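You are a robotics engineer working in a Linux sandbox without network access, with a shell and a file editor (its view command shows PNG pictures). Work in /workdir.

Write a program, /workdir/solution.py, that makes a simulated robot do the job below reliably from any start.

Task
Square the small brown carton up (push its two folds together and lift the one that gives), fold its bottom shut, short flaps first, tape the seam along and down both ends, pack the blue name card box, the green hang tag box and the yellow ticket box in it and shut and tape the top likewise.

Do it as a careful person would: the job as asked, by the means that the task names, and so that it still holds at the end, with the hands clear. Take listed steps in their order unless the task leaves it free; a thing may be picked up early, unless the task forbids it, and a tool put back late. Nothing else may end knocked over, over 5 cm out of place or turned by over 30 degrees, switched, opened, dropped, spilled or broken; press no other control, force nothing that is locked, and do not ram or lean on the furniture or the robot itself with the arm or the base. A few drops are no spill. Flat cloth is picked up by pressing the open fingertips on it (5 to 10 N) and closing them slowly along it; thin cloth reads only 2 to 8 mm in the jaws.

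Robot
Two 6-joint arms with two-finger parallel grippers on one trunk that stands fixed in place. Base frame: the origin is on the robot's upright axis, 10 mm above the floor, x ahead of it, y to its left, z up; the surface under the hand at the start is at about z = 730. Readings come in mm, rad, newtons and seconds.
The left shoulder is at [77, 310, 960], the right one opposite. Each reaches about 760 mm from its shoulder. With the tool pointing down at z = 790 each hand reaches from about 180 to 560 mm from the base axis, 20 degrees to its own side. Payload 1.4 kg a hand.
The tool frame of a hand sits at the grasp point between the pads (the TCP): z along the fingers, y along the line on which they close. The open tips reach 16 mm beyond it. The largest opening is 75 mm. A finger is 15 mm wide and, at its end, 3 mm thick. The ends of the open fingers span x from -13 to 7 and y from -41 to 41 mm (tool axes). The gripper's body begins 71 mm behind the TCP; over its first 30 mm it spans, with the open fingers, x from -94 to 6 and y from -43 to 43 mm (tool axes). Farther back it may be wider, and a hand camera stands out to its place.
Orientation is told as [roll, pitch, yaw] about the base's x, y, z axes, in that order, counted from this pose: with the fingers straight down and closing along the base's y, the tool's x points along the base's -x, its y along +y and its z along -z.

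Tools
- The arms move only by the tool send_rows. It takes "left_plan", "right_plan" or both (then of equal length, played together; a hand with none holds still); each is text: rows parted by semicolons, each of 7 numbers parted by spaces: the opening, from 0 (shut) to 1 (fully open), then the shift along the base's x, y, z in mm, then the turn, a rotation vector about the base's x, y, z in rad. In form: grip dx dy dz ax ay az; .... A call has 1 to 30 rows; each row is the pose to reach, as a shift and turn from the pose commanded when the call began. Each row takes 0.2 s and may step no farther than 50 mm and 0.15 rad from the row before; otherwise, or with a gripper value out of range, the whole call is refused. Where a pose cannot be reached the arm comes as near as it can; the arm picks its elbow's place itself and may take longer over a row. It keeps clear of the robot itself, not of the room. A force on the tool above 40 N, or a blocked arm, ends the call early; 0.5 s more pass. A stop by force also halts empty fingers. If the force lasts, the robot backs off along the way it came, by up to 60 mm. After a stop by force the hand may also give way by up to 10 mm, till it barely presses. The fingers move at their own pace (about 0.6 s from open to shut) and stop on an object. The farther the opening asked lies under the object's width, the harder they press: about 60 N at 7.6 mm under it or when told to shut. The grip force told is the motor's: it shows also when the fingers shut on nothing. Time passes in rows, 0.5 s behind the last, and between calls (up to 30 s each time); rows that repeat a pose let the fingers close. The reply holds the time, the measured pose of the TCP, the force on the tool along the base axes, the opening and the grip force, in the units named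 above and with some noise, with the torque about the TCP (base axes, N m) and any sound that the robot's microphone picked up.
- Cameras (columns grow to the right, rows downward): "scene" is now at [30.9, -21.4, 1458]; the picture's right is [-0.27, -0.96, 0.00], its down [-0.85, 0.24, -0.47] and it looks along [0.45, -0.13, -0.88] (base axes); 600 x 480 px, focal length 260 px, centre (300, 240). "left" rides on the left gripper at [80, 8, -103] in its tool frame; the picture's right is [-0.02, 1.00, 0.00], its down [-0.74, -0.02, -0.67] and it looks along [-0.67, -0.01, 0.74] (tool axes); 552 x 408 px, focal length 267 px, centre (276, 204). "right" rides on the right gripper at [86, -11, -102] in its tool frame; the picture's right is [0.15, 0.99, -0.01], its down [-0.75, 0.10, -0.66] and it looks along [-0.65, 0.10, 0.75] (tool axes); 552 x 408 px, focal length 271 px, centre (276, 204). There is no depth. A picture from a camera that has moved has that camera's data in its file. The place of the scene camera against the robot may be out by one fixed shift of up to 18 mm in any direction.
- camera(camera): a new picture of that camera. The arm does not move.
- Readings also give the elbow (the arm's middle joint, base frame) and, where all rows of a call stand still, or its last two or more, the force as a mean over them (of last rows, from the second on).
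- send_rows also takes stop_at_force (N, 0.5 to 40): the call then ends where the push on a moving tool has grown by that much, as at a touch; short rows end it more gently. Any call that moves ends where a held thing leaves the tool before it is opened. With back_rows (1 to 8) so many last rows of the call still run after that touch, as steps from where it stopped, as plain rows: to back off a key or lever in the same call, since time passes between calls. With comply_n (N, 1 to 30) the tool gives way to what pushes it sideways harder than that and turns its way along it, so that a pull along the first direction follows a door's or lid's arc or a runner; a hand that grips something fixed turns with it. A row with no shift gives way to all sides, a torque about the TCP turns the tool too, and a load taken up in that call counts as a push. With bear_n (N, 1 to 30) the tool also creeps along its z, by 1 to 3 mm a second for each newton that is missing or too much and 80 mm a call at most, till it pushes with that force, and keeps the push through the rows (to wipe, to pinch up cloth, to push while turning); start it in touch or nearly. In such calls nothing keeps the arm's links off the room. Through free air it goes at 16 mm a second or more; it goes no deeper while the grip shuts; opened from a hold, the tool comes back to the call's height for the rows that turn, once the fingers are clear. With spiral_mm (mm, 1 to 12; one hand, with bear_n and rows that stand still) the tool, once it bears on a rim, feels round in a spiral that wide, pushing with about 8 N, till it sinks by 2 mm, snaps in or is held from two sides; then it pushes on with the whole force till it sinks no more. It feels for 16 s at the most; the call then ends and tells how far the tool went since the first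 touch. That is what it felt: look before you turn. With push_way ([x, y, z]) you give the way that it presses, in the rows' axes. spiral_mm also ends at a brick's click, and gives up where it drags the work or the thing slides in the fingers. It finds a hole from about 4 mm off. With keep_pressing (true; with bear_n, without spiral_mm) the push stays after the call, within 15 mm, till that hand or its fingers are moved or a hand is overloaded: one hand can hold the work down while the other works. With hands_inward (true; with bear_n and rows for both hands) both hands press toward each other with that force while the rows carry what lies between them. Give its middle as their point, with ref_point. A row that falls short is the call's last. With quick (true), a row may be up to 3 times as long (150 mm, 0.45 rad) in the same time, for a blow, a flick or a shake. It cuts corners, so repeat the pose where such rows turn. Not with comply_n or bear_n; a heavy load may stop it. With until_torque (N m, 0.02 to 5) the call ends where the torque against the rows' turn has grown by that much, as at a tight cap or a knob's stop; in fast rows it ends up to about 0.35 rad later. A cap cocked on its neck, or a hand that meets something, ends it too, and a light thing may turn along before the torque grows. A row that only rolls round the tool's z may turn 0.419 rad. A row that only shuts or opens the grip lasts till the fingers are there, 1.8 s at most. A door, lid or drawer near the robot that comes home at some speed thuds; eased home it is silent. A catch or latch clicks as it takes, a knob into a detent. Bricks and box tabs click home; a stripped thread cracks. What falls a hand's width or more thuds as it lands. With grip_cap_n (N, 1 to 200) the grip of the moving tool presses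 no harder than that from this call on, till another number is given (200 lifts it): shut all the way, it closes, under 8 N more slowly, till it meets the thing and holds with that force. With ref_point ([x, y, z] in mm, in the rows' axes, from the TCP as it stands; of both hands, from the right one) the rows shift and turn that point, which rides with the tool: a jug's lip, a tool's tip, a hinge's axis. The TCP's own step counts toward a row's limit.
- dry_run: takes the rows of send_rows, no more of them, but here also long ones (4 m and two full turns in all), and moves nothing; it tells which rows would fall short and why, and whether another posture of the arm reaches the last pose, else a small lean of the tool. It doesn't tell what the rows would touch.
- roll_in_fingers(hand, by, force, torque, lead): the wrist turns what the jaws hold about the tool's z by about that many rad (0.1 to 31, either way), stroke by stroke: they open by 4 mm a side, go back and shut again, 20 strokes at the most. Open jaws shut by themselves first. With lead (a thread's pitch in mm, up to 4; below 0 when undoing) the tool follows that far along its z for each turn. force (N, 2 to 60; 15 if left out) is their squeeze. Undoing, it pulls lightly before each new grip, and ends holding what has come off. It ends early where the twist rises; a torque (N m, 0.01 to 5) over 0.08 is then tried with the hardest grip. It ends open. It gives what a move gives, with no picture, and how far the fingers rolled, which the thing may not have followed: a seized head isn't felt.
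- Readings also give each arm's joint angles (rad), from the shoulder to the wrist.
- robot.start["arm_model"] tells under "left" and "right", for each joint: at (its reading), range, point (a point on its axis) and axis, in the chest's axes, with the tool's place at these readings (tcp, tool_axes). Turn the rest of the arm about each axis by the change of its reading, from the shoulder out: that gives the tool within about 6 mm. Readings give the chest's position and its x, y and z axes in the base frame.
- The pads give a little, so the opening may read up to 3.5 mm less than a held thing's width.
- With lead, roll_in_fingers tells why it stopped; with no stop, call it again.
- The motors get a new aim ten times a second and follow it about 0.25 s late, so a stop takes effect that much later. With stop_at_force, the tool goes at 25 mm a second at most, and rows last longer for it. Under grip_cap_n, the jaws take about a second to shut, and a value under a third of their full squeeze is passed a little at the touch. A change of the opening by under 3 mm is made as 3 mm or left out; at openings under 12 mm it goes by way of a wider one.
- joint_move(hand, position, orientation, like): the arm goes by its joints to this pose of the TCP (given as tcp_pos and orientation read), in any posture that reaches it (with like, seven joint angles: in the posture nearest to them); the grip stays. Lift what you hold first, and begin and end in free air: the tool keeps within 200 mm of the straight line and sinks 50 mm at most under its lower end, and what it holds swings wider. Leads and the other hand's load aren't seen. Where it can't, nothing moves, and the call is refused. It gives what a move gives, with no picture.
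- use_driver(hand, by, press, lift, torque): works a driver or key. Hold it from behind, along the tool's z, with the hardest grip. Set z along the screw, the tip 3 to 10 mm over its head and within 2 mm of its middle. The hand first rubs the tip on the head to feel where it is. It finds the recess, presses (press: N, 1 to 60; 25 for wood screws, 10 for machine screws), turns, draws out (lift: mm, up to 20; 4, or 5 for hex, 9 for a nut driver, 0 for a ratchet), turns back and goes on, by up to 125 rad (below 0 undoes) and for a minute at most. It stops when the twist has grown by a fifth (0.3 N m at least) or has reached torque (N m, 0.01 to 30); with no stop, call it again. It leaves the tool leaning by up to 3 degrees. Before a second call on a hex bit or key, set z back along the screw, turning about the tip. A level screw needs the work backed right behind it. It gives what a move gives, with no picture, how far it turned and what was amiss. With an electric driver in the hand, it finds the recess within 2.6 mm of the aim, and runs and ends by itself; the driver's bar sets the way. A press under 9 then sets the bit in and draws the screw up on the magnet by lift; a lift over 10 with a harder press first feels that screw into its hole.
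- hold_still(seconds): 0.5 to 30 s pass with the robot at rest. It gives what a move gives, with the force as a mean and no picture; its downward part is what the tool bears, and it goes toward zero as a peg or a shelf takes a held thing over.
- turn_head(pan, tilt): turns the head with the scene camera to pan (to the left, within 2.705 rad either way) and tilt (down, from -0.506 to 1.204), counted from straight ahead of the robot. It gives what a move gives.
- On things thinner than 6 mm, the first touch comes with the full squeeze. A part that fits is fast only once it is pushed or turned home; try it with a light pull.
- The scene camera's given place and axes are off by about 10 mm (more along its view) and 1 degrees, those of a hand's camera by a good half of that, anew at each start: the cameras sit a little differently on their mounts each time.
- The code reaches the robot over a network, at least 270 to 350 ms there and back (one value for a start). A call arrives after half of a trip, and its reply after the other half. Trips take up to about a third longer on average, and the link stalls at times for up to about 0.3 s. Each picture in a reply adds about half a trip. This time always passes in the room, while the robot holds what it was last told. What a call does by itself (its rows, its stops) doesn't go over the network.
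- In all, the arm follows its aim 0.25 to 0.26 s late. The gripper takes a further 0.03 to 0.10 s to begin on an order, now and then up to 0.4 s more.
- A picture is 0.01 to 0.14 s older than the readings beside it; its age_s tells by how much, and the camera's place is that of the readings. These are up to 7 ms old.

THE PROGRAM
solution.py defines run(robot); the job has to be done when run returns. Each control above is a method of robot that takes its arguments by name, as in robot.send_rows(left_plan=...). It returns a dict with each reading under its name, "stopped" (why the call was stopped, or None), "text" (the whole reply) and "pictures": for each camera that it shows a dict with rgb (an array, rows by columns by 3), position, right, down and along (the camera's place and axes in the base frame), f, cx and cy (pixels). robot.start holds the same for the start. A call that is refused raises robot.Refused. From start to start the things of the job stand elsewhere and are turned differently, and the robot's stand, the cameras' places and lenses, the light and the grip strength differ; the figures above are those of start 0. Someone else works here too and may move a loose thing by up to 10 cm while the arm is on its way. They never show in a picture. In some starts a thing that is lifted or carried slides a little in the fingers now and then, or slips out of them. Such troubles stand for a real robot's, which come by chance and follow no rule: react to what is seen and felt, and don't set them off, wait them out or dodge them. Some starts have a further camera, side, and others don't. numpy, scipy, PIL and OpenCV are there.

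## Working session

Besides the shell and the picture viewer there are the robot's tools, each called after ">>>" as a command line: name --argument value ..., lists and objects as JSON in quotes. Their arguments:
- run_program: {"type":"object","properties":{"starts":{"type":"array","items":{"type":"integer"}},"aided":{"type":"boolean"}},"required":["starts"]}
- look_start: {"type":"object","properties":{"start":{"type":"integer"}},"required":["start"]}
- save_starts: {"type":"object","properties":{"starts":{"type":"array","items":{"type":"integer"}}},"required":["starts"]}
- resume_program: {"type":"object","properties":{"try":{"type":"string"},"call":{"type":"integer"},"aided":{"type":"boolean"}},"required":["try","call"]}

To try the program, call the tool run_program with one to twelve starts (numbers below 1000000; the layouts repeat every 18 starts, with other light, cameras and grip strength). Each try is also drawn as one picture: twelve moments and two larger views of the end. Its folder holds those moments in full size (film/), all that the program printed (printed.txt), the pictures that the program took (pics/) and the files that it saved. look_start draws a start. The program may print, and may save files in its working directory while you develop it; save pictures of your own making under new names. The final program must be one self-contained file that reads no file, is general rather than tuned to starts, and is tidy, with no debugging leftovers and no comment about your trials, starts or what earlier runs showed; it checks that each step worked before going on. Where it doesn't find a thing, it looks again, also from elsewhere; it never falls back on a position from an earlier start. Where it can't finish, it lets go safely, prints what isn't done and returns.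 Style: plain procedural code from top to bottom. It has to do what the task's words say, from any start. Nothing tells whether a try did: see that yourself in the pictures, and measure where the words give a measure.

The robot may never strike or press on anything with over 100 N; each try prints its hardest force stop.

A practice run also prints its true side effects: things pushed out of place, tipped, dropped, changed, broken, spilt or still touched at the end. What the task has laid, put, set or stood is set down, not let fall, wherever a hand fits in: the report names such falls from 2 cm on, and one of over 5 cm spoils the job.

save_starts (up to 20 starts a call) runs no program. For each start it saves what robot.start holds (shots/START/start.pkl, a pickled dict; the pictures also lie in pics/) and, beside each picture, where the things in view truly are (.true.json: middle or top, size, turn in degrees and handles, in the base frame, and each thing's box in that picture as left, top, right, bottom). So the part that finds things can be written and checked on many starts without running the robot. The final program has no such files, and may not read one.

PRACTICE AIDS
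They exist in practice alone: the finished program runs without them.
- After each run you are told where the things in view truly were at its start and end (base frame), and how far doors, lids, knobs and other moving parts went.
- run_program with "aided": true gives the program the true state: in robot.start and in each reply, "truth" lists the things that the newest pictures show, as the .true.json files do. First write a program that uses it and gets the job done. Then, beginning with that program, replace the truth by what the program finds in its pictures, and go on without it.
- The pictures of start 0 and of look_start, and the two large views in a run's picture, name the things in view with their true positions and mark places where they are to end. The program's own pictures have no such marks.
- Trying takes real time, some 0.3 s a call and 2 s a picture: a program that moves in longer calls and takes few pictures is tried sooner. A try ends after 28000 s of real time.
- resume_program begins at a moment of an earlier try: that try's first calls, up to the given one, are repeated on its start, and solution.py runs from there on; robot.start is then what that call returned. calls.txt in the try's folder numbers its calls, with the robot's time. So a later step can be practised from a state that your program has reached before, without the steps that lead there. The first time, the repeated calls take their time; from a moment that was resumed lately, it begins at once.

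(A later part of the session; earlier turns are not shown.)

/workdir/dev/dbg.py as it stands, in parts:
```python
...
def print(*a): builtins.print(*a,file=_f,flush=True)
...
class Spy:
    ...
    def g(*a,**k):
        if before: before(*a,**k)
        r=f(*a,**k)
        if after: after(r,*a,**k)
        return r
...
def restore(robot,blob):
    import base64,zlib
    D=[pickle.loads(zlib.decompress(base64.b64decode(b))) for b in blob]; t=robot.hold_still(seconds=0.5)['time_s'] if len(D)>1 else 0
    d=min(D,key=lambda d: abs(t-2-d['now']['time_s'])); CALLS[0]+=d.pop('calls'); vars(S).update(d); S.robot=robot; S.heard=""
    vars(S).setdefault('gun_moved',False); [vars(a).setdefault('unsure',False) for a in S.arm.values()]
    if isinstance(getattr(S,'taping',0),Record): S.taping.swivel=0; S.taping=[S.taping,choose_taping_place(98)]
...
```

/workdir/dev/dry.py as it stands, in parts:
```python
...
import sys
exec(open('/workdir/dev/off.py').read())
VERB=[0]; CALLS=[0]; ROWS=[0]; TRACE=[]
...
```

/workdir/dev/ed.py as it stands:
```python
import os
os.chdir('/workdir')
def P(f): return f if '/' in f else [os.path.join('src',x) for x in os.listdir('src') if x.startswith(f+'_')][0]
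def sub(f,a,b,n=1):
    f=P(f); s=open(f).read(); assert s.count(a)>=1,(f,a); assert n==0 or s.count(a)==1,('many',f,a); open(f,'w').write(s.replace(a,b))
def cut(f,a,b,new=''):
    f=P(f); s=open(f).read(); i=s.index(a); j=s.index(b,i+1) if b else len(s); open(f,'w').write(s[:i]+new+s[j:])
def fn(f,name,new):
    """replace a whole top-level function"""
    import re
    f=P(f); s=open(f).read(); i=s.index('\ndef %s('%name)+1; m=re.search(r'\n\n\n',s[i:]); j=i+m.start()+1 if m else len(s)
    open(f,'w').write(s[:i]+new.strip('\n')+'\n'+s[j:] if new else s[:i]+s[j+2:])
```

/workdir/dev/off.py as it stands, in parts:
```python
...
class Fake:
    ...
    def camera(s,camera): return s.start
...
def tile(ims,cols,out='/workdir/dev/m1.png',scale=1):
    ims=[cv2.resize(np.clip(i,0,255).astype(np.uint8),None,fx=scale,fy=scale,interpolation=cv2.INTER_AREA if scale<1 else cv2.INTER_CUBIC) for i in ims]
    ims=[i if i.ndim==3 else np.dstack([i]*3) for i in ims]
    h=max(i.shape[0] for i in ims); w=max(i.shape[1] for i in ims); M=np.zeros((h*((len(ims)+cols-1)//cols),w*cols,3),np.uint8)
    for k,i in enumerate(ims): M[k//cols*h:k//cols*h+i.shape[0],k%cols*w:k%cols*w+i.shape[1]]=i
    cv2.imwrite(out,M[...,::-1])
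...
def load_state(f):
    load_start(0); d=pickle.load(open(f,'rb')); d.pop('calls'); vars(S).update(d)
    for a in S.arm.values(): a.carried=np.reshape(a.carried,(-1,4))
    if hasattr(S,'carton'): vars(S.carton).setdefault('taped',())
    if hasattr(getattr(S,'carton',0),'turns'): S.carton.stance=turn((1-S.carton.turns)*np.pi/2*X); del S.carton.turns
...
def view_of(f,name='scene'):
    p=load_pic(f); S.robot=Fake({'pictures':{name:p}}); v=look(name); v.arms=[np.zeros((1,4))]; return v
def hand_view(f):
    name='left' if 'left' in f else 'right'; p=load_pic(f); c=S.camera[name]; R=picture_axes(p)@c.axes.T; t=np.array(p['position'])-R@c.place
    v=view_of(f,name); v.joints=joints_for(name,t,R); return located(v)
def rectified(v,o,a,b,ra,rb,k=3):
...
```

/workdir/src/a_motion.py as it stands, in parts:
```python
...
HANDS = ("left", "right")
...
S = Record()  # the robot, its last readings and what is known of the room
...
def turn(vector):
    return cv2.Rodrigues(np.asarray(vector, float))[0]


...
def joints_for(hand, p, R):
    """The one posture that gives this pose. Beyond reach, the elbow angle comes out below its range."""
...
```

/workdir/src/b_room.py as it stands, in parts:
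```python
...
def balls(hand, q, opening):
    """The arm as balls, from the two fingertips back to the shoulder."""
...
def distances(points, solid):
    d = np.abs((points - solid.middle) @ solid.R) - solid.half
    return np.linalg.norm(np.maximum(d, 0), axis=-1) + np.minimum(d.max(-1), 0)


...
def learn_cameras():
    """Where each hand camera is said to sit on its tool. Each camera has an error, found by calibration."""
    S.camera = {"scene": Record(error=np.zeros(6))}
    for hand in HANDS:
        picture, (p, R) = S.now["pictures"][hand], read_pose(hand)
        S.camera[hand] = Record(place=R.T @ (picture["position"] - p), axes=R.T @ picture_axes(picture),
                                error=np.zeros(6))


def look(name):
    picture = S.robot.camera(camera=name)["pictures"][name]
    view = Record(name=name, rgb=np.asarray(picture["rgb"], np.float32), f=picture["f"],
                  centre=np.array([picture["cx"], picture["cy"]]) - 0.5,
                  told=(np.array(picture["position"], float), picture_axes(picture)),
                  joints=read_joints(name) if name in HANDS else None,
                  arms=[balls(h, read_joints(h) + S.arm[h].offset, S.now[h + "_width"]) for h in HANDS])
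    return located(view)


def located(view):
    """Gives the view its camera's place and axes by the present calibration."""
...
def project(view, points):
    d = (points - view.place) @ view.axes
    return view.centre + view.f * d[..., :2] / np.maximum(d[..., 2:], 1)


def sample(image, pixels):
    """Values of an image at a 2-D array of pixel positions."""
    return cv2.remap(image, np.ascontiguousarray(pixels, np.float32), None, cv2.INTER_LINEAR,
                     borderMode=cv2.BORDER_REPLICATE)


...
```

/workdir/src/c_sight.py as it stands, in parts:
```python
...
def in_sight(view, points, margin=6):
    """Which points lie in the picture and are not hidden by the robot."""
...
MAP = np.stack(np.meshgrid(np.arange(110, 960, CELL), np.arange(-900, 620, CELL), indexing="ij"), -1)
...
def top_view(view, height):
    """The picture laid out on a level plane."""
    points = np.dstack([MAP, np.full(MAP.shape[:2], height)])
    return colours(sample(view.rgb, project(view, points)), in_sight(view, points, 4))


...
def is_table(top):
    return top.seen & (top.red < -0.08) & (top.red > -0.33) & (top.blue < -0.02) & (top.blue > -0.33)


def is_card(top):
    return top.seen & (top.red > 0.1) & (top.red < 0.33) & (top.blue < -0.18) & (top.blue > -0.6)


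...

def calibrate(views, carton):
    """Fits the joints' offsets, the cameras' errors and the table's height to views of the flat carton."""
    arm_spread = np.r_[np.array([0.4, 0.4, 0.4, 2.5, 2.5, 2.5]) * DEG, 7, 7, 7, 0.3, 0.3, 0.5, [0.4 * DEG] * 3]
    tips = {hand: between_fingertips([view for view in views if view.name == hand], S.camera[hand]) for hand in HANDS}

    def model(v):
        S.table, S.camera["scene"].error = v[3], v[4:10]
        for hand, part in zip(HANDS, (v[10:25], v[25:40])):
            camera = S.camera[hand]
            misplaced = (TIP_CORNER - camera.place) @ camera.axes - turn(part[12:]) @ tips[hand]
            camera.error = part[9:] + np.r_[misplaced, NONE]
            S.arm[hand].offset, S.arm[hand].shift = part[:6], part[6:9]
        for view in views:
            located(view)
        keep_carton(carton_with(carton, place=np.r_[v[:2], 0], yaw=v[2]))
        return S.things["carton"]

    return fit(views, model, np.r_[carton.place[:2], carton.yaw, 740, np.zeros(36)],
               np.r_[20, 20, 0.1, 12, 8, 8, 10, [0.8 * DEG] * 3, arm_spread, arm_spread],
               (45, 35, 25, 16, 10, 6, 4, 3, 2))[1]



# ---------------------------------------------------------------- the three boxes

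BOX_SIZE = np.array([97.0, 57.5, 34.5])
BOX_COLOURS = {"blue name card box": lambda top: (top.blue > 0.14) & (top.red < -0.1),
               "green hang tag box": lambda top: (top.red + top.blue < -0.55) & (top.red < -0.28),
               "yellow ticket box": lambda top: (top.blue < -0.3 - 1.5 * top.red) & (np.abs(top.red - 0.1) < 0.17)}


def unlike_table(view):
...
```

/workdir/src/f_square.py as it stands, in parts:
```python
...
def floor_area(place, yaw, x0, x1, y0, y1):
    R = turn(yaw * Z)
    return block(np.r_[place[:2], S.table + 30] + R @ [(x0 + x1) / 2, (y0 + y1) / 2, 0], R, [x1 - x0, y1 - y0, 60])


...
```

```bash
cd /workdir && cat src/h_fold.py src/i_tape.py
```

```text
# ---------------------------------------------------------------- folding the flaps

CREASE = 380.0  # N mm that fold a long flap
HOLDING_FORCE = 19


def upper_end():
    return BOTTOM if S.carton.stance[2, 2] > 0 else TOP


def on_flap(k, angle, radius):
    """The place on an upper flap's outer face at this distance from its hinge, and the way that shuts it."""
    wall = panels(S.carton)[3 * k]
    inward, c, s = wall.R[:, 1], np.cos(angle * DEG), np.sin(angle * DEG)
    hinge, way = wall.middle + wall.half[2] * Z + BOARD / 2 * inward, c * inward - s * Z
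    return hinge + radius * (c * Z + s * inward) - BOARD * way, way


def set_flaps(ks, angle):
    keep_carton(with_flaps(S.carton, upper_end(), ks, angle))


def pad_on_flap(k, angle, radius, R, opening, face):
    """The fingers astride an upper flap, one pad bending it from its outer (1) or inner (-1) face."""
    place, way = on_flap(k, angle, radius)
    finger = -face * np.sign(R[:, 1] @ on_flap(k, 0, 0)[1])
    force = min(1, abs(angle) / 15) * CREASE * (WIDTH / LENGTH if k % 2 else 1) / radius
    return aim(place + BOARD * (face < 0) * way, R, opening, face * force * way, TIP + finger * opening / 2 * Y)


def come_astride(paths):
    ready = {hand: changed(path[0], -8 * unit(path[1].push)) for hand, path in paths.items()}
    travel(**{hand: changed(ready[hand], 45 * Z) for hand in HANDS})
    settle(*HANDS, within=3)
    move(10, **ready)


def push_through(paths, most=12):
    """Takes the hands through their goals in step; a hand that lags pushes harder. Tells whether they got through."""
    extra = dict.fromkeys(paths, 0.0)
    for stage in zip(*paths.values()):
        stage = dict(zip(paths, stage))
        for attempt in range(5):
            move(6, **{hand: changed(goal, push=goal.push + extra[hand] * unit(goal.push)) for hand, goal in stage.items()})
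            lags = {hand: (goal.place - where(hand, goal.point)) @ unit(goal.push) for hand, goal in stage.items()}
            for hand, lag in lags.items():
                force = np.linalg.norm(stage[hand].push)
                extra[hand] = np.clip(extra[hand] + 0.13 * lag, -force, most - force)
            if max(lags.values()) < 5:
                break
        if max(lags.values()) > 14:
            return False
    return True


def spread_long_flaps():
    """A long flap that leans inward stands in the short ones' way. Both hands bend the long flaps a little outward."""
    leftward = heading(wrap(S.carton.yaw - np.pi / 2, np.pi) + np.pi / 2)
    paths = {hand: [pad_on_flap(k, angle, 52, tool_axes(-Z - 0.7 * SIDE[hand] * leftward, SIDE[hand] * leftward), 40, -1)
                    for angle in (0, -10, -18, -25)] for hand, k in zip(HANDS, (facing(X), facing(-X)))}
    come_astride({hand: [changed(path[0], -12 * unit(path[1].push)), path[1]] for hand, path in paths.items()})
    push_through({hand: path[1:] for hand, path in paths.items()})
    move(10, **{hand: [path[0], changed(path[0], 50 * Z)] for hand, path in paths.items()})


def push_short_flaps():
    """Both hands fold the short flaps at once, and far past level, as the card springs back."""
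    keep_carton(carton_with(S.carton, shear=np.pi / 2))
    u, ks = heading(wrap(S.carton.yaw + np.pi / 2, np.pi) - np.pi / 2), [facing(Y), facing(-Y)]

    def pushing(hand, k, angle):
        radius, tilt = np.interp(angle, [90, 165], [50, 46]), np.interp(angle, [110, 165], [18, 6])
        return pad_on_flap(k, angle, radius, leaning(SIDE[hand] * u, tilt, 20), np.interp(angle, [90, 120], [28, 12]), 1)

    paths = {hand: [pushing(hand, k, angle) for angle in range(0, 166, 15)] for hand, k in zip(HANDS, ks)}
    come_astride(paths)
    if not push_through({hand: path[1:-1] for hand, path in paths.items()}):
        back_off(*HANDS, up=110)
        return False
    move(6, **{hand: path[-1] for hand, path in paths.items()})
    move(10, **{hand: [changed(goal, push=NONE) for goal in paths[hand][:5:-1]]
                + [changed(paths[hand][6], 85 * Z - SIDE[hand] * 50 * u, push=NONE)] for hand in HANDS})
    set_flaps(ks, 88)
    return True


def fold_short_flaps():
    for attempt in range(3):
        bring_carton(S.folding, S.carton.stance)
        folded = push_short_flaps()
        locate_carton([S.carton], shear=0.04)
        if folded:
            return
        spread_long_flaps()
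        locate_carton([S.carton], shear=0.04)
    raise Failed("the short flaps do not fold")


def flap_angle(k):
    return S.carton.flaps[upper_end(), k] / DEG


def bend_long_flap(k):
    """The left fingers pinch a long flap and bend it halfway. They bear down on the carton, or it would tip."""
    inward, ahead = on_flap(k, 0, 0)[1], heading(wrap(S.carton.yaw, np.pi))

    def holding(slant, angle, radius=49, opening=0, down=0, aside=0):
        place, way = on_flap(k, angle, radius)
        out = np.cos(angle * DEG) * Z + np.sin(angle * DEG) * inward
        return aim(place + BOARD / 2 * way, tool_axes(np.sin(slant * DEG) * ahead - np.cos(slant * DEG) * out, -ahead),
                   opening, aside * inward - down * Z)

    stages = [(0, 100, 40), (0,), (0, 49, 0, 8, 1), (16, 49, 0, 10, 2.5), (32, 49, 0, 10, 2.5), (47, 49, 0, 10, 2.5),
              (28, 49, 0, 4, 1), (24,), (24, 100, 30)]
    over, grip, *path, away = easiest("left", ([holding(s, *stage) for stage in stages] for s in (30, 38, 45)), "carton")
    travel(left=over)
    settle("left", within=3)
    move(10, left=changed(grip, opening=over.opening))
    move(options=dict(grip_cap_n=FLAP_GRIP), left=[grip] * 6)
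    if holds_flap("left") and move(10, left=path):
        set_flaps([k], 24)
    open_fingers("left", away.opening)
    move(12, left=away)
    locate_carton([S.carton], shear=0.03)


def pressing(place, inward, push=NONE):
    """The open fingers side by side on a long flap."""
    return aim(place, tool_axes(inward - 0.78 * Z, -Z), 60, push, TIP + 3 * X)


def press_long_flaps():
    """Both hands press the bent long flaps shut, each against the other."""
    paths = {hand: [] for hand in HANDS}
    for hand, angle in product(HANDS, (15, 26, 40, 52, 65, 78, 90)):
        k = facing(SIDE[hand] * Y)
        radius = np.interp(angle, [26, 90], [57, 49])
        place, way = on_flap(k, angle, radius)
        push = (angle > 30) * (CREASE / radius * way + 1.5 * unit(on_flap(k, angle, 0)[0] - place) * (angle < 60))
        paths[hand].append(pressing(place, on_flap(k, 0, 0)[1], push))
    travel(**{hand: changed(path[0], -25 * path[0].R[:, 2]) for hand, path in paths.items()})
    move(10, **{hand: path[0] for hand, path in paths.items()})
    settle(*HANDS, within=3)
    move(6, **{hand: path[1] for hand, path in paths.items()})
    push_through({hand: path[2:] for hand, path in paths.items()})
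    move(10, **{hand: [changed(S.arm[hand].goal, push=NONE), changed(path[3], push=NONE), path[0]]
                for hand, path in paths.items()})
    guesses = [with_flaps(S.carton, upper_end(), [0, 2], np.array(pair)) for pair in product((49, 24, 0), repeat=2)]
    keep_carton(guesses[0])
    locate_carton(guesses, shear=0.03)


def crease_long_flaps():
    """Folds the long flaps shut. They spring back about halfway."""
    for attempt in range(8):
        bring_carton(S.taping[upper_end()], S.carton.stance, 2.2 if attempt else 1)
        k = min(facing(-Y), facing(Y), key=flap_angle)
        if flap_angle(k) > 40:
            return
        if flap_angle(k) > 20:
            press_long_flaps()
        else:
            bend_long_flap(k)
    raise Failed("the long flaps do not fold")


def fork(middle, yaw, swivel, span, force):
    """The left fingertips on either side of the seam, the hand leaning back from the far end."""
    lean = heading(yaw - swivel)
    return aim(middle - 35 * heading(yaw), tool_axes(lean - 1.2 * Z, -lean), min(OPEN, span / np.cos(swivel)), -force * Z)


def hold_long_flaps():
    """The left fingers, one on each long flap, press both shut and stay there."""
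    k, yaw = facing(Y), wrap(S.carton.yaw, np.pi)
    across, path = heading(yaw + np.pi / 2), []
    for angle in (45, 55, 65, 75, 83, 90):
        place = on_flap(k, angle, 51)[0]
        aside = (place - S.carton.place) @ across
        path.append(fork(place - aside * across, yaw, S.taping[upper_end()].swivel, 2 * aside,
                         np.interp(angle, [45, 65, 90], [0.1, 11, 16])))
    travel(left=changed(path[0], 45 * Z, push=NONE))
    settle("left", within=2)
    if not push_through({"left": path}, most=22):
        raise Failed("the long flaps do not shut")
    move(left=changed(path[-1], place=where("left"), push=-HOLDING_FORCE * Z))
    set_flaps([k, facing(-Y)], 90)

# ---------------------------------------------------------------- handling the tape gun

GUN_WEIGHT, GUN_MIDDLE = 4.5, np.array([15.0, -8, 0])
GUN_BALLS = np.array([*([x, -17, 0, 16] for x in range(-140, -20, 25)), [100, -35, 0, 32], [135, -45, 0, 28],
                      *(np.r_[ROLL + 27 * heading(k * np.pi / 3), 32] for k in range(6))])
# Grips on the handle: how far along it, the fingers' tilt toward the roll, and the camera's side.
TAPING_GRIP = (-52, 12, 1)
CARRYING_GRIPS = [(-72, tilt, -1) for tilt in (10, 22, 34, 44)] + [TAPING_GRIP]


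def gun_grasp(values, grip):
    (place, R), (along, tilt, side) = gun_lying(values), grip
    return aim(place + R @ [along, HANDLE.middle[1], -2],
               tool_axes(np.sin(tilt * DEG) * R[:, 0] - np.cos(tilt * DEG) * Z, side * R[:, 0]), 60, point=-6 * X)


def gun_in_hand(grip):
    """The roller's place and the gun's axes in the tool's frame."""
    grasp, (place, R) = gun_grasp(NONE, grip), gun_lying(NONE)
    return Record(grip=grip, roller=grasp.point + (place + ROLLER - grasp.place) @ grasp.R, axes=grasp.R.T @ R)


def grip_margin(values, grip):
    grasp = gun_grasp(values, grip)
    return reach_margin("right", [grasp, changed(grasp, 70 * Z)]) / DEG


def holds_gun():
    return 15 < S.now["right_width"] < 28 and len(S.arm["right"].carried) > 0


def pick_gun(grip):
    """Lifts the gun and tells whether the hand has it."""
    travel(right=changed(gun_grasp(S.gun, grip), 70 * Z))
    if not still_there("tape gun"):
        return False
    grasp = gun_grasp(S.gun, grip)
    move(10, right=changed(grasp, 45 * Z))
    settle("right", within=2)
    move(10, right=grasp)
    settle("right", within=2)
    move(options=dict(grip_cap_n=200), right=[changed(grasp, opening=0)] * 5)
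    del S.things["tape gun"]
    place, R = gun_lying(S.gun)
    take_up("right", GUN_WEIGHT, place + R @ GUN_MIDDLE, place + GUN_BALLS[:, :3] @ R.T, GUN_BALLS[:, 3])
    S.held, S.gun_moved = gun_in_hand(grip), True
    move(12, right=changed(grasp, 70 * Z, opening=0))
    if not holds_gun():
        drop_grip("right")
    return holds_gun()


def put_gun(values):
    """Lays the gun down, and tells whether it stayed in the hand till then."""
    put = changed(gun_grasp(values, S.held.grip), opening=0)
    travel(22, right=changed(put, 60 * Z))
    settle("right", within=3)
    held = holds_gun() and (move(8, right=put) or holds_gun())
    let_go("right")
    put = S.arm["right"].goal
    move(12, right=[put] + [changed(put, up * Z, opening=60) for up in (0, 0, 0, 70)])
    keep_gun(values)
    return held


def ready_place():
    """A place and turn, near the gun's own, in which it can be taken for taping."""
    solids = obstacles("tape gun") + [floor_area(S.folding.place, S.folding.yaw, -300, 300, -140, 140)]
    grip = max(CARRYING_GRIPS, key=lambda grip: min(10, grip_margin(S.gun, grip)))

    def score(values):
        place, R = gun_lying(values)
        shape = np.c_[place + GUN_BALLS[:, :3] @ R.T, GUN_BALLS[:, 3]]
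        room = [grip_margin(values, TAPING_GRIP) - 14, grip_margin(values, grip) - 12, gap_to(shape, solids) - 30,
                inland(shape[2:]).min() - 35]
        return 10 * np.minimum(room, 0).sum() - np.linalg.norm((values - S.gun) * [1, 1, 120])

    return best_by_trial(score, [250, -700, -2.6], [600, -330, 1.8])


def shift_gun(values):
    grip = max(CARRYING_GRIPS, key=lambda grip: min(10, grip_margin(S.gun, grip), grip_margin(values, grip)))
    return pick_gun(grip) and put_gun(values)


def take_gun():
    """Takes the gun for taping; where it lies the wrong way for that, it is first turned on the table."""
    for attempt in range(7):
        look_over("tape gun")
        S.gun_home = S.gun_home if S.gun_moved else S.gun
        if grip_margin(S.gun, TAPING_GRIP) < 5:
            shift_gun(ready_place())
        elif pick_gun(TAPING_GRIP):
            return
    raise Failed("the tape gun cannot be picked up")


def put_gun_back():
    for attempt in range(5):
        look_over("tape gun")
        if np.linalg.norm((S.gun - S.gun_home)[:2]) < 18 and abs(wrap(S.gun[2] - S.gun_home[2])) < 9 * DEG:
            return park(*HANDS)
        shift_gun(S.gun_home)
    raise Failed("the tape gun is not back in its place")


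def roller_at(place, way, pitch, push=NONE):
    """The gun's roller at this place, the handle leading along the way and raised by pitch."""
    x = -np.cos(pitch * DEG) * way - np.sin(pitch * DEG) * Z
    z = cross(Z, way)
    return aim(place, np.column_stack([x, cross(z, x), z]) @ S.held.axes.T, 0, push, S.held.roller)


# ---------------------------------------------------------------- taping

# The roller's track is measured from the seam's middle: along the top, round the stepped edge and down the end wall.
EDGE_RADIUS = 6.5
TRACK_RADIUS = EDGE_RADIUS + ROLLER_RADIUS
TOP_END = LENGTH / 2 + BOARD - EDGE_RADIUS
END = TOP_END + np.pi / 2 * TRACK_RADIUS - EDGE_RADIUS  # END + d lies d below the top
ROLLING_FORCE = 6.5
ROLLER_GIVE = 0.8  # mm for each N by which the pressed roller reads deeper than it is
SEAM_HEIGHT = 165, 98  # over the table, with the bottom up and with the top up


def on_track(track, force=0.0, gap=0.0, steeper=0):
    top, way = S.seam.top, S.seam.way
    angle = np.clip((abs(track) - TOP_END) / TRACK_RADIUS, 0, np.pi / 2)
    out = np.cos(angle) * Z + np.sign(track) * np.sin(angle) * way
    core = top + np.clip(track, -TOP_END, TOP_END) * way - max(EDGE_RADIUS, abs(track) - END) * Z
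    pitch = np.interp(track, [-END - 30, -END, -90, -40, TOP_END, END + 30, END + 57], [83, 72, 73, 79, 38, 38, 43])
    return roller_at(core + (TRACK_RADIUS + gap - ROLLER_GIVE * force) * out, way, pitch + steeper, -force * out)


def roll(*tracks, force=ROLLING_FORCE, gap=0.0):
    """Gives what was heard on the way: tape rips off the roll as it is laid, and snaps where a strip ends."""
    S.heard = ""
    for track in tracks:
        move(6, right=on_track(track, force, gap))
        settle("right", within=2.5, rounds=2)
    if not holds_gun():
        raise Failed("the tape gun has slipped out of the hand")
    return S.heard


def press_on(track):
    """Sets the roller on the carton and gives what was heard. The touch tells where the face is."""
    heard = roll(track, force=0, gap=5)
    for force in (2, ROLLING_FORCE):
        heard += roll(track, force=force)
        goal = S.arm["right"].goal
        S.seam.top = S.seam.top + goal.push * ((where("right", goal.point) - goal.place) @ goal.push) / force ** 2
    return heard


def hop(start, end):
    """Pressing, the soft arm would shoot over an edge. So the roller goes round it free."""
    S.heard = ""
    tracks = np.linspace(start, end, 2 + int(abs(end - start) / 8))[1:]
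    move(6, right=[on_track(start)] + [on_track(track, gap=8) for track in tracks])
    return S.heard


def land(start, end):
    """Takes the strip round an edge, and tells whether it goes on there unbroken."""
    heard = hop(start, end) + press_on(end)
    for more in (0, 3, 6, 9):
        if "rip" not in heard:
            heard += roll(end + more, force=ROLLING_FORCE + 1)
    return "rip" in heard and "snap" not in heard


def roller_depth():
    return S.seam.top[2] - where("right", S.held.roller)[2]


def up_far_end(force):
    """Begins a strip halfway down the far end, and creeps up till it is heard to lie to the edge. Gives the track there."""
    heard, begun, rips = press_on(-END - 54), None, 0
    for track in -END - np.arange(50, 9, -3.5):
        heard += roll(track, force=force)
        if "snap" in heard or "rip" in heard and begun is None:
            begun, rips = roller_depth(), 0
        rips += heard.split("snap")[-1].count("rip")
        if "rip" in heard and roller_depth() < 35 and (rips > 2 or begun - roller_depth() > 15):
            break
        heard = ""
    return track


def creep(tracks):
    """Rolls on till more tape is heard to be laid, and gives the track there."""
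    return next((track for track in tracks if "rip" in roll(track)), tracks[-1])


def steadying(gun_goals):
    """The left fingertips on the taped seam, clear of the right arm as it goes through its goals."""
    right_arm = np.vstack([laden_at("right", goal) for goal in gun_goals])
    solids = obstacles("carton")

    def goal(v):
        return aim(S.seam.top + v[0] * S.seam.way, chain("left", [-0.5, 0, np.pi / 2, *v[1:]])[1], 20)

    def score(v):
        goals = [goal(v), changed(goal(v), 40 * Z)]
        shape = np.vstack([shape_at("left", g)[:-2] for g in goals])
        return min(gap_between(shape, right_arm), gap_to(shape[:28], solids), 4 * reach_margin("left", goals) / DEG,
                   -800 * goals[0].R[2, 2] - 740)

    return goal(best_by_trial(score, [-40, 0.6, -0.9, -2], [10, 2, 0.9, 2]))


def cut_tape(track):
    """Tilts the gun till its blade meets the wall."""
    S.heard = ""
    for steeper in range(6, 31, 4):
        move(6, right=on_track(track, 6, 0.45 * max(0, steeper - 8), steeper))
        if "snap" in S.heard:
            move(8, right=[changed(S.arm["right"].goal, push=NONE), on_track(track, gap=25, steeper=steeper)])
            return
    raise Failed("the tape is not cut")


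def tape_far_end():
    travel(22, right=on_track(-TOP_END - 5, gap=35, steeper=-6))
    roll(-END, -END - 54, force=0, gap=10)
    for force in ROLLING_FORCE + np.array([0, 0.8, 1.5]):
        if land(up_far_end(force), -90):
            return
        hop(-90, -END - 54)
    raise Failed("the tape does not stick on the far end")


def tape_top(*tracks):
    for force in ROLLING_FORCE + np.array([0, 1.5, 3]):
        heard = roll(*tracks[1:], force=force)
        if "rip" in heard and "snap" not in heard:
            return
        hop(tracks[-1], tracks[0])
        press_on(tracks[0])
    raise Failed("the tape does not stick on the seam")


def tape_near_end():
    for attempt in range(3):
        if land(creep(np.arange(87, 108, 3.5)), END + 29):
            roll(END + 34)
            return cut_tape(creep(END + np.arange(39, 58, 3.5)))
        hop(END + 29, 70)
        press_on(70)
        roll(86)
    raise Failed("the tape does not stick on the near end")


def tape_seam():
    """Rolls the gun up the far end, along the seam and down the near end, while the left hand holds the flaps."""
    holding, way = changed(S.arm["left"].goal, push=NONE), -heading(wrap(S.carton.yaw, np.pi))
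    S.seam = Record(top=S.carton.place + (S.table + SEAM_HEIGHT[upper_end()] - 1) * Z, way=way)
    tape_far_end()
    tape_top(-90, -62, -41)
    move(12, left=[holding, changed(holding, 16 * Z + 14 * way), changed(holding, 30 * Z + 20 * way + 150 * cross(way, Z))])
    park("left")
    tape_top(-41, -10, 20, 50, 72)
    steady = steadying([on_track(track) for track in np.linspace(72, END + 57, 4)])
    travel(left=changed(steady, 40 * Z))
    settle("left", within=3)
    move(6, left=[steady, changed(steady, push=-HOLDING_FORCE * Z)])
    roll(82)
    tape_near_end()
    move(15, right=on_track(END - 8, gap=50, steeper=20))
    move(12, left=[steady, changed(steady, 60 * Z)])
    park("left")
    keep_carton(carton_with(S.carton, taped=(*S.carton.taped, upper_end()), shear=np.pi / 2))


def shut_and_tape():
    take_gun()
    hold_long_flaps()
    tape_seam()
    put_gun(S.gun)
    locate_carton([S.carton])
```

```bash
cd /workdir && for n in 54 55 56 57 58 59 60 61 62; do echo "== $n: $(grep -E '^TAKE|^GUN|left the tool|thud' runs/079_start$n/out.txt | cut -c1-110 | tr '\n' ';')"; done; grep -A14 DRAG runs/079_start55/out.txt | cut -c1-160 | head -40; ls runs/079_start55/pics | tail -12
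```

```text
== 54: TAKE 48 yellow True 56.4;TAKE 64 blue True 57.1;GUN 187 (-72, 10, -1) 21.8;GUN 202 (-52, 12, 1) 21.8;
== 55: 
== 56: TAKE 47 green True 59.1;TAKE 64 yellow True 59.1;TAKE 80 blue True 60.0;GUN 195 (-72, 10, -1) 21.9;NOTE 210 pick_gun<take_gun ['stopped in row 7 (right hand): the held thing left the tool; '] [-14 38 90 45 -13;GUN 211 (-52, 12, 1) 30.0;GUN 224 (-52, 12, 1) 21.9;TAKE 366 blue True 60.2;TAKE 393 green False 30.0;TAKE 406 green True 59.1;TAKE 433 yellow True 59.1;GUN 518 (-52, 12, 1) 21.9;GUN 619 (-72, 10, -1) 21.9;
== 57: TAKE 50 blue True 58.5;TAKE 66 green True 57.7;NOTE 111 raise_fold<square_up ['stopped in row 14 (right hand): the held thing left the tool; '] [-20 50 99 15;GUN 231 (-72, 10, -1) 21.8;GUN 245 (-52, 12, 1) 21.8;
== 58: TAKE 52 yellow True 57.7;TAKE 68 green True 57.7;GUN 190 (-72, 10, -1) 21.7;GUN 203 (-52, 12, 1) 21.7;TAKE 373 blue True 58.8;TAKE 401 green False 30.1;TAKE 414 green True 57.7;
== 59: TAKE 49 blue True 59.4;TAKE 65 yellow True 58.4;TAKE 82 green True 58.4;GUN 232 (-72, 10, -1) 21.8;GUN 251 (-52, 12, 1) 21.8;NOTE 262 travel<tape_far_end ['stopped in row 16 (right hand): the held thing left the tool; '] [3 29 86 32 14;
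== 60: TAKE 49 yellow True 55.2;TAKE 66 green True 55.0;TAKE 83 blue True 55.9;GUN 199 (-52, 12, 1) 21.8;TAKE 335 blue True 55.9;TAKE 359 green True 55.2;TAKE 383 yellow True 55.2;TAKE 397 yellow True 55.0;NOTE 410 take_box<move_box ['stopped in row 5 (left hand): the held thing left the tool; '] [-1 50 63 44 1 0];TAKE 411 yellow False 31.6;TAKE 423 yellow True 55.6;TAKE 436 yellow True 55.2;TAKE 450 yellow True 55.2;TAKE 464 yellow True 55.2;TAKE 478 yellow True 55.2;TAKE 492 yellow True 55.0;
== 61: TAKE 42 green True 53.3;TAKE 68 blue True 54.4;GUN 201 (-72, 22, -1) 21.8;GUN 218 (-52, 12, 1) 21.8;
== 62: TAKE 49 green True 59.6;NOTE 81 raise_fold<square_up ['stopped in row 20 (right hand): the held thing left the tool; '] [3 21 109 40 3;
DRAG 40 blue name card box [660 185] [566 240]
SEARCH 47
  meas 57 l blue NO 0.14 [632 243] 0 off [3 11] -36 t90
FAILED 61 Failed('the blue name card box is not found') search:1113<look_round:1120<clear_boxes:1275<make_room:1335<steps:2205<main:2290<run:2215
## 64 crash  C[417 -110 733] y-74 t0 sh=2
073_left.json
073_left.png
075_left.json
075_left.png
078_left.json
078_left.png
079_scene.json
079_scene.png
080_left.json
080_left.png
081_right.json
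081_right.png
```

```bash
cd /workdir && tail -8 runs/079_start59/out.txt | cut -c1-250; python3 - <<'EOF'
exec(open('dev/off.py').read())
f=sorted(glob.glob('runs/079_start59/pics/*.png'))[-3:]; g=sorted(glob.glob('runs/079_start55/pics/*.png')); print([x[-14:] for x in g[-14:]])
tile([cv2.imread(x)[...,::-1] for x in [f[0],f[2],g[-3],g[-6]]],2,scale=0.9)
EOF
```

```text
GUN 251 (-52, 12, 1) 21.8
## 260 pushed True [-8 5 -2][3 -1 -13] C[418 -44 853] y-5 t90 bb=89 fb=90 lb=90 sh=88
NOTE 262 travel<tape_far_end ['stopped in row 16 (right hand): the held thing left the tool; '] [3 29 86 32 14 -81]
RELAX 265 right travel<tape_far_end
RELAX 267 right travel<tape_far_end
RELAX 269 right travel<tape_far_end
FAILED 269 Failed('the right arm is held up on its way') travel:464<tape_far_end:1961<tape_seam:1995<shut_and_tape:2015<steps:2205<main:2290<run:2215
## 272 crash  C[430 -51 853] y-5 t90 bb=78 fb=79 lb=89 rb=89 sh=88
['/046_right.png', '/049_scene.png', '/050_scene.png', 's/053_left.png', '/062_scene.png', '/064_scene.png', '/067_scene.png', 's/070_left.png', 's/073_left.png', 's/075_left.png', 's/078_left.png', '/079_scene.png', 's/080_left.png', '/081_right.png']
```

View /workdir/dev/m1.png

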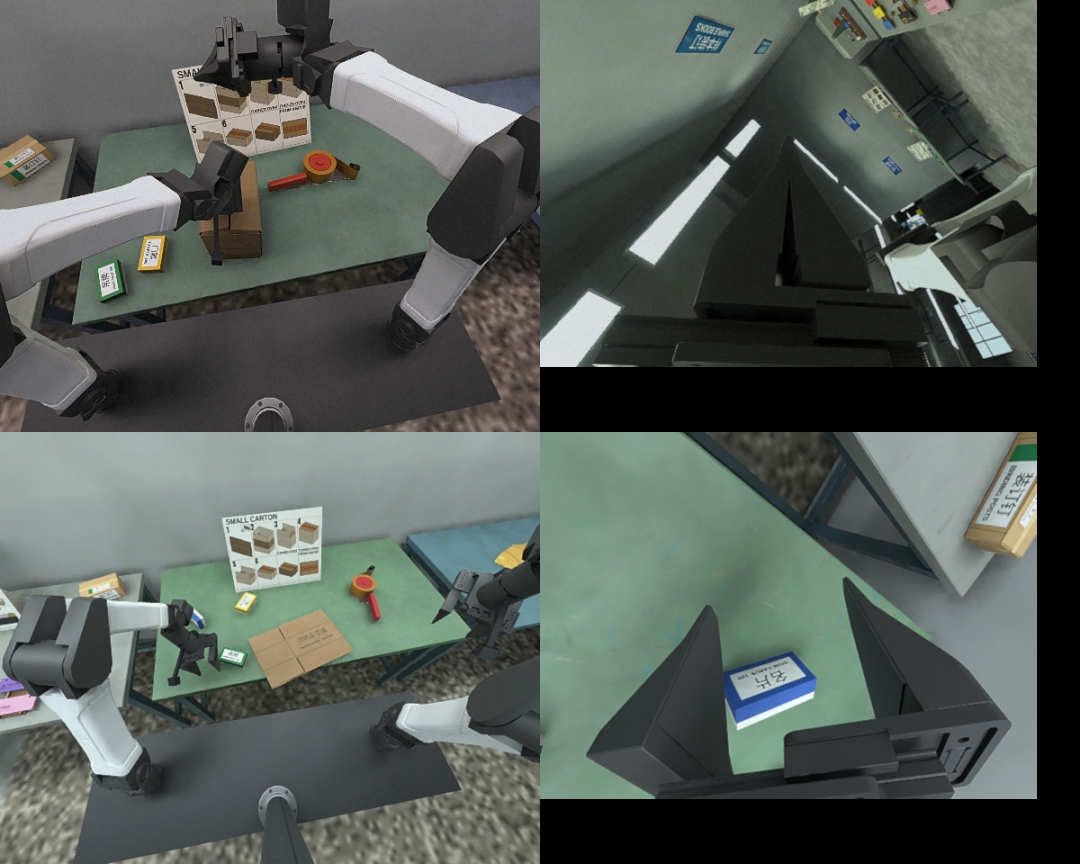

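```bash
cd /workdir && python3 - <<'EOF'
exec(open('/workdir/dev/ed.py').read())
sub('b','''    """Where each hand camera is said to sit on its tool. Each camera has an error, found by calibration."""
    S.camera = {"scene": Record(error=np.zeros(6))}''','''    """Where each hand camera is said to sit on its tool. Calibration finds each camera's error and colour cast."""
    S.camera = {"scene": Record(error=np.zeros(6), cast=1)}''')
sub('b','''                                error=np.zeros(6))''','''                                error=np.zeros(6), cast=1)''')
sub('b','rgb=np.asarray(picture["rgb"], np.float32), f=picture["f"],','rgb=np.float32(picture["rgb"] / S.camera[name].cast), f=picture["f"],')
sub('c','''               (45, 35, 25, 16, 10, 6, 4, 3, 2))[1]

''','''               (45, 35, 25, 16, 10, 6, 4, 3, 2))[1]


def match_colours(views):
    """Makes the hand cameras see the flat carton in the colour that the scene camera sees."""
    grid = np.array([[[x, y, S.table + 9] for x in range(-160, 161, 16)] for y in range(-96, 97, 16)])
    points = S.carton.place + grid @ turn(S.carton.yaw * Z).T
    seen = {name: np.median(np.vstack([sample(view.rgb, project(view, points))[in_sight(view, points)]
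                                       for view in views if view.name == name]), 0) for name in S.camera}
    for hand in HANDS:
        S.camera[hand].cast = seen[hand] / seen["scene"]
''')
sub('d','''    calibrate(views, carton)
''','''    calibrate(views, carton)
    match_colours(views)
''')
sub('/workdir/dev/off.py',"    for a in S.arm.values(): a.carried","    for c in S.camera.values(): vars(c).setdefault('cast',1)\n    for a in S.arm.values(): a.carried")
sub('/workdir/dev/dbg.py',"    vars(S).setdefault('gun_moved',False);","    [vars(c).setdefault('cast',1) for c in S.camera.values()]; vars(S).setdefault('gun_moved',False);")
sub('/workdir/dev/off.py',"v.joints=joints_for(name,t,R); return located(v)","v.joints=joints_for(name,t,R); v.arms=[balls(name,v.joints+S.arm[name].offset,75)]; return located(v)")
EOF
cat > dev/s21.py <<'EOF'
exec(open('dev/off.py').read())
for n in range(54,63):
    d=f'runs/079_start{n}'; load_state(d+'/state_01.pkl'); calls=pickle.load(open(d+'/state_01.pkl','rb'))['calls']
    F=sorted(glob.glob(d+'/pics/*.png')); F=[f for f in F if not f.split('/')[-1].startswith('000')][:15]
    V=[view_of(f) if 'scene' in f else hand_view(f) for f in F]
    match_colours(V); o=[n,*[S.camera[h].cast.round(2) for h in HANDS]]
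    V=[view_of(f) if 'scene' in f else hand_view(f) for f in F]
    for name in S.camera:
        r=[];b=[]
        for v in V:
            if v.name==name:
                t=top_view(v,S.table); m=t.seen&(S.inland>20)&(t.red<-0.02); r+=list(t.red[m]); b+=list(t.blue[m])
        o+=[name[0],np.median([r,b],1).round(2)]
    print(*o)
EOF
python3 dev/s21.py
```

```text
54 [0.9  0.89 0.9 ] [0.88 0.95 1.09] s [-0.17 -0.17] l [-0.14 -0.12] r [-0.13 -0.19]
55 [0.94 0.95 0.95] [0.96 0.91 0.99] s [-0.2  -0.24] l [-0.17 -0.19] r [-0.17 -0.18]
56 [0.97 1.01 0.98] [0.99 0.99 0.97] s [-0.19 -0.19] l [-0.16 -0.21] r [-0.15 -0.17]
57 [0.89 0.78 0.67] [0.97 0.88 0.84] s [-0.17 -0.19] l [-0.21 -0.15] r [-0.2  -0.12]
58 [0.94 1.03 0.87] [0.93 0.96 0.97] s [-0.15 -0.12] l [-0.19 -0.07] r [-0.15 -0.13]
59 [1.04 1.04 1.08] [0.97 1.11 1.  ] s [-0.2  -0.11] l [-0.18 -0.15] r [-0.17 -0.11]
60 [0.96 0.93 0.86] [1.06 1.13 1.1 ] s [-0.13 -0.14] l [-0.11 -0.15] r [-0.13 -0.1 ]
61 [0.98 0.9  0.91] [0.86 0.85 0.91] s [-0.22 -0.13] l [-0.22 -0.03] r [-0.15 -0.08]
62 [1.08 1.05 1.04] [1.15 1.12 1.18] s [-0.16 -0.08] l [-0.13 -0.06] r [-0.14 -0.1 ]
```

```bash
cd /workdir && grep -n "cast" src/*.py | cut -c1-150 && cat dev/ed.py && ls runs | tail -2
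```

```text
src/b_room.py:158:    """Where each hand camera is said to sit on its tool. Calibration finds each camera's error and colour cast."""
src/b_room.py:159:    S.camera = {"scene": Record(error=np.zeros(6), cast=1)}
src/b_room.py:163:                                error=np.zeros(6), cast=1)
src/b_room.py:168:    view = Record(name=name, rgb=np.float32(picture["rgb"] / S.camera[name].cast), f=picture["f"],
src/c_sight.py:282:    return np.r_[15, 15, 0.1, shear, np.broadcast_to(flaps, (2, 4)).ravel()]
src/c_sight.py:385:        S.camera[hand].cast = seen[hand] / seen["scene"]
import os
os.chdir('/workdir')
def P(f): return f if '/' in f else [os.path.join('src',x) for x in os.listdir('src') if x.startswith(f+'_')][0]
def sub(f,a,b,n=1):
    f=P(f); s=open(f).read(); assert s.count(a)>=1,(f,a); assert n==0 or s.count(a)==1,('many',f,a); open(f,'w').write(s.replace(a,b))
def cut(f,a,b,new=''):
    f=P(f); s=open(f).read(); i=s.index(a); j=s.index(b,i+1) if b else len(s); open(f,'w').write(s[:i]+new+s[j:])
def fn(f,name,new):
    """replace a whole top-level function"""
    import re
    f=P(f); s=open(f).read(); i=s.index('\ndef %s('%name)+1; m=re.search(r'\n\n\n',s[i:]); j=i+m.start()+1 if m else len(s)
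    open(f,'w').write(s[:i]+new.strip('\n')+'\n'+s[j:] if new else s[:i]+s[j+2:])
090_start57
091_start57
```

```bash
cd /workdir && python3 - <<'EOF'
exec(open('/workdir/dev/ed.py').read())
fn('c','match_colours','''def match_colours(views):
    """Makes the hand cameras see the table and the flat carton in the colours that the first view has."""
    top, points = top_view(views[0], S.table), np.dstack([MAP, np.full(MAP.shape[:2], S.table)])
    seen = {}
    for name in S.camera:
        maps = [(sample(view.rgb, project(view, points)), in_sight(view, points)) for view in views if view.name == name]
        seen[name] = np.prod([np.median(np.vstack([rgb[part & visible] for rgb, visible in maps]), 0)
                              for part in (is_table(top), is_card(top) & (S.inland > 0))], 0)
    for hand in HANDS:
        S.camera[hand].cast = np.sqrt(seen[hand] / seen["scene"])
''')
EOF
cat > dev/s21.py <<'EOF'
exec(open('dev/off.py').read())
for n in range(54,63):
    d=f'runs/079_start{n}'; load_state(d+'/state_01.pkl')
    F=sorted(glob.glob(d+'/pics/*.png')); F=[f for f in F if not f.split('/')[-1].startswith('000')][:15]
    V=[view_of(f) if 'scene' in f else hand_view(f) for f in F]
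    match_colours(V); o=[n]
    V=[view_of(f) if 'scene' in f else hand_view(f) for f in F]
    card=distances(np.dstack([MAP,np.full(MAP.shape[:2],S.table+30)]),floor_area(S.carton.place,S.carton.yaw,-160,160,-100,100))<0
    for name in S.camera:
        r=[];c=[];y=[]
        for v in V:
            if v.name==name:
                t=top_view(v,S.table); m=t.seen&(S.inland>20)&(t.red<-0.02); r+=list(np.c_[t.red[m],t.blue[m]]); m=t.seen&card; c+=list(np.c_[t.red[m],t.blue[m]]); y+=list(BOX_COLOURS['yellow ticket box'](t)[m])
        o+=[name[0],np.median(r,0).round(2),np.median(c,0).round(2),'%.2f'%np.mean(y)]
    print(*o)
EOF
python3 dev/s21.py; grep -n "yellow" runs/079_start58/out.txt | tail -8 | cut -c1-140
```

```text
54 s [-0.17 -0.17] [ 0.21 -0.3 ] 0.00 l [-0.17 -0.14] [ 0.18 -0.32] 0.00 r [-0.15 -0.18] [ 0.18 -0.28] 0.00
55 s [-0.2  -0.24] [ 0.21 -0.3 ] 0.00 l [-0.19 -0.21] [ 0.18 -0.33] 0.00 r [-0.19 -0.21] [ 0.19 -0.33] 0.00
56 s [-0.19 -0.19] [ 0.2  -0.31] 0.00 l [-0.18 -0.2 ] [ 0.18 -0.3 ] 0.00 r [-0.17 -0.18] [ 0.18 -0.32] 0.00
57 s [-0.17 -0.19] [ 0.18 -0.32] 0.00 l [-0.2  -0.17] [ 0.2  -0.34] 0.00 r [-0.19 -0.15] [ 0.2  -0.36] 0.00
58 s [-0.15 -0.12] [ 0.17 -0.28] 0.00 l [-0.18 -0.09] [ 0.18 -0.31] 0.00 r [-0.15 -0.12] [ 0.16 -0.27] 0.00
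59 s [-0.2  -0.11] [ 0.17 -0.35] 0.00 l [-0.2  -0.13] [ 0.16 -0.33] 0.00 r [-0.18 -0.1 ] [ 0.15 -0.34] 0.00
60 s [-0.13 -0.14] [ 0.19 -0.29] 0.00 l [-0.12 -0.14] [ 0.18 -0.29] 0.00 r [-0.13 -0.12] [ 0.19 -0.31] 0.00
61 s [-0.22 -0.13] [ 0.21 -0.23] 0.00 l [-0.24 -0.08] [ 0.19 -0.28] 0.00 r [-0.19 -0.11] [ 0.17 -0.26] 0.00
62 s [-0.16 -0.08] [ 0.18 -0.32] 0.00 l [-0.16 -0.08] [ 0.16 -0.33] 0.00 r [-0.15 -0.1 ] [ 0.17 -0.31] 0.00
6:  meas 40 l yellow NO 0.00 [344 -93] 0 off [-5 -291] 29 t0
7:  meas 42 l yellow NO 0.00 [767 -195] 138 off [418 -393] -13 t0
8:  meas 44 l yellow ok 0.88 [351 202] 151 off [2 4] -0 t0
9:  meas 46 l yellow ok 0.87 [353 199] 151 off [4 1] -0 t0
10:TAKE 52 yellow True 57.7
82:STEP 11 packing the yellow ticket box call 432 t 1103.8 cpu 39
83:  meas 434 l yellow ok 0.68 [480 81] 120 off [132 -191] -55 t0
86:DRAG 434 yellow ticket box [480 81] [482 276]
```

```bash
cd /workdir && cat runs/07[6-9]_start*/out.txt runs/068_start*/out.txt | grep -E "meas [0-9]+ l " | awk '{print $6}' | sort -n | tr '\n' ' '; echo; cat runs/07[6-9]_start*/out.txt | grep -E "meas [0-9]+ r " | awk '{print $6}' | sort -n | tr '\n' ' '; echo; grep -E "meas [0-9]+ (l|s) .* 0\.[0-5]" runs/079_start*/out.txt | cut -c10-120
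```

```text
0.00 0.00 0.00 0.00 0.00 0.03 0.14 0.53 0.57 0.60 0.60 0.60 0.62 0.66 0.67 0.67 0.67 0.67 0.68 0.68 0.68 0.69 0.69 0.70 0.70 0.71 0.71 0.72 0.72 0.72 0.73 0.73 0.73 0.73 0.73 0.74 0.74 0.74 0.74 0.75 0.75 0.75 0.75 0.76 0.76 0.76 0.76 0.77 0.77 0.77 0.77 0.78 0.78 0.78 0.78 0.78 0.78 0.78 0.78 0.78 0.79 0.79 0.79 0.79 0.79 0.79 0.79 0.79 0.80 0.80 0.80 0.80 0.80 0.81 0.81 0.81 0.81 0.81 0.81 0.81 0.81 0.81 0.81 0.81 0.81 0.81 0.82 0.82 0.82 0.82 0.82 0.82 0.82 0.83 0.83 0.83 0.83 0.83 0.83 0.83 0.84 0.84 0.84 0.84 0.84 0.84 0.84 0.85 0.85 0.85 0.85 0.85 0.85 0.85 0.86 0.86 0.86 0.87 0.87 0.87 0.87 0.88 0.88 0.88 0.88 0.88 0.89 0.89 0.89 0.90 0.90 0.90 0.90 0.90 0.90 0.90 0.90 0.91 0.91 0.91 0.92 0.93 0.93 0.93 0.95 0.95 0.95 0.97 
0.29 0.36 0.42 0.47 0.47 0.48 0.49 0.49 0.49 0.49 0.49 0.49 0.50 0.51 0.51 0.52 0.53 0.55 0.55 0.55 0.56 0.56 0.56 0.56 0.56 0.58 0.59 0.60 0.60 0.60 0.61 0.61 0.67 0.67 
start55/out.txt:  meas 57 l blue NO 0.14 [632 243] 0 off [3 11] -36 t90
start58/out.txt:  meas 40 l yellow NO 0.00 [344 -93] 0 off [-5 -291] 29 t0
start58/out.txt:  meas 42 l yellow NO 0.00 [767 -195] 138 off [418 -393] -13 t0
```

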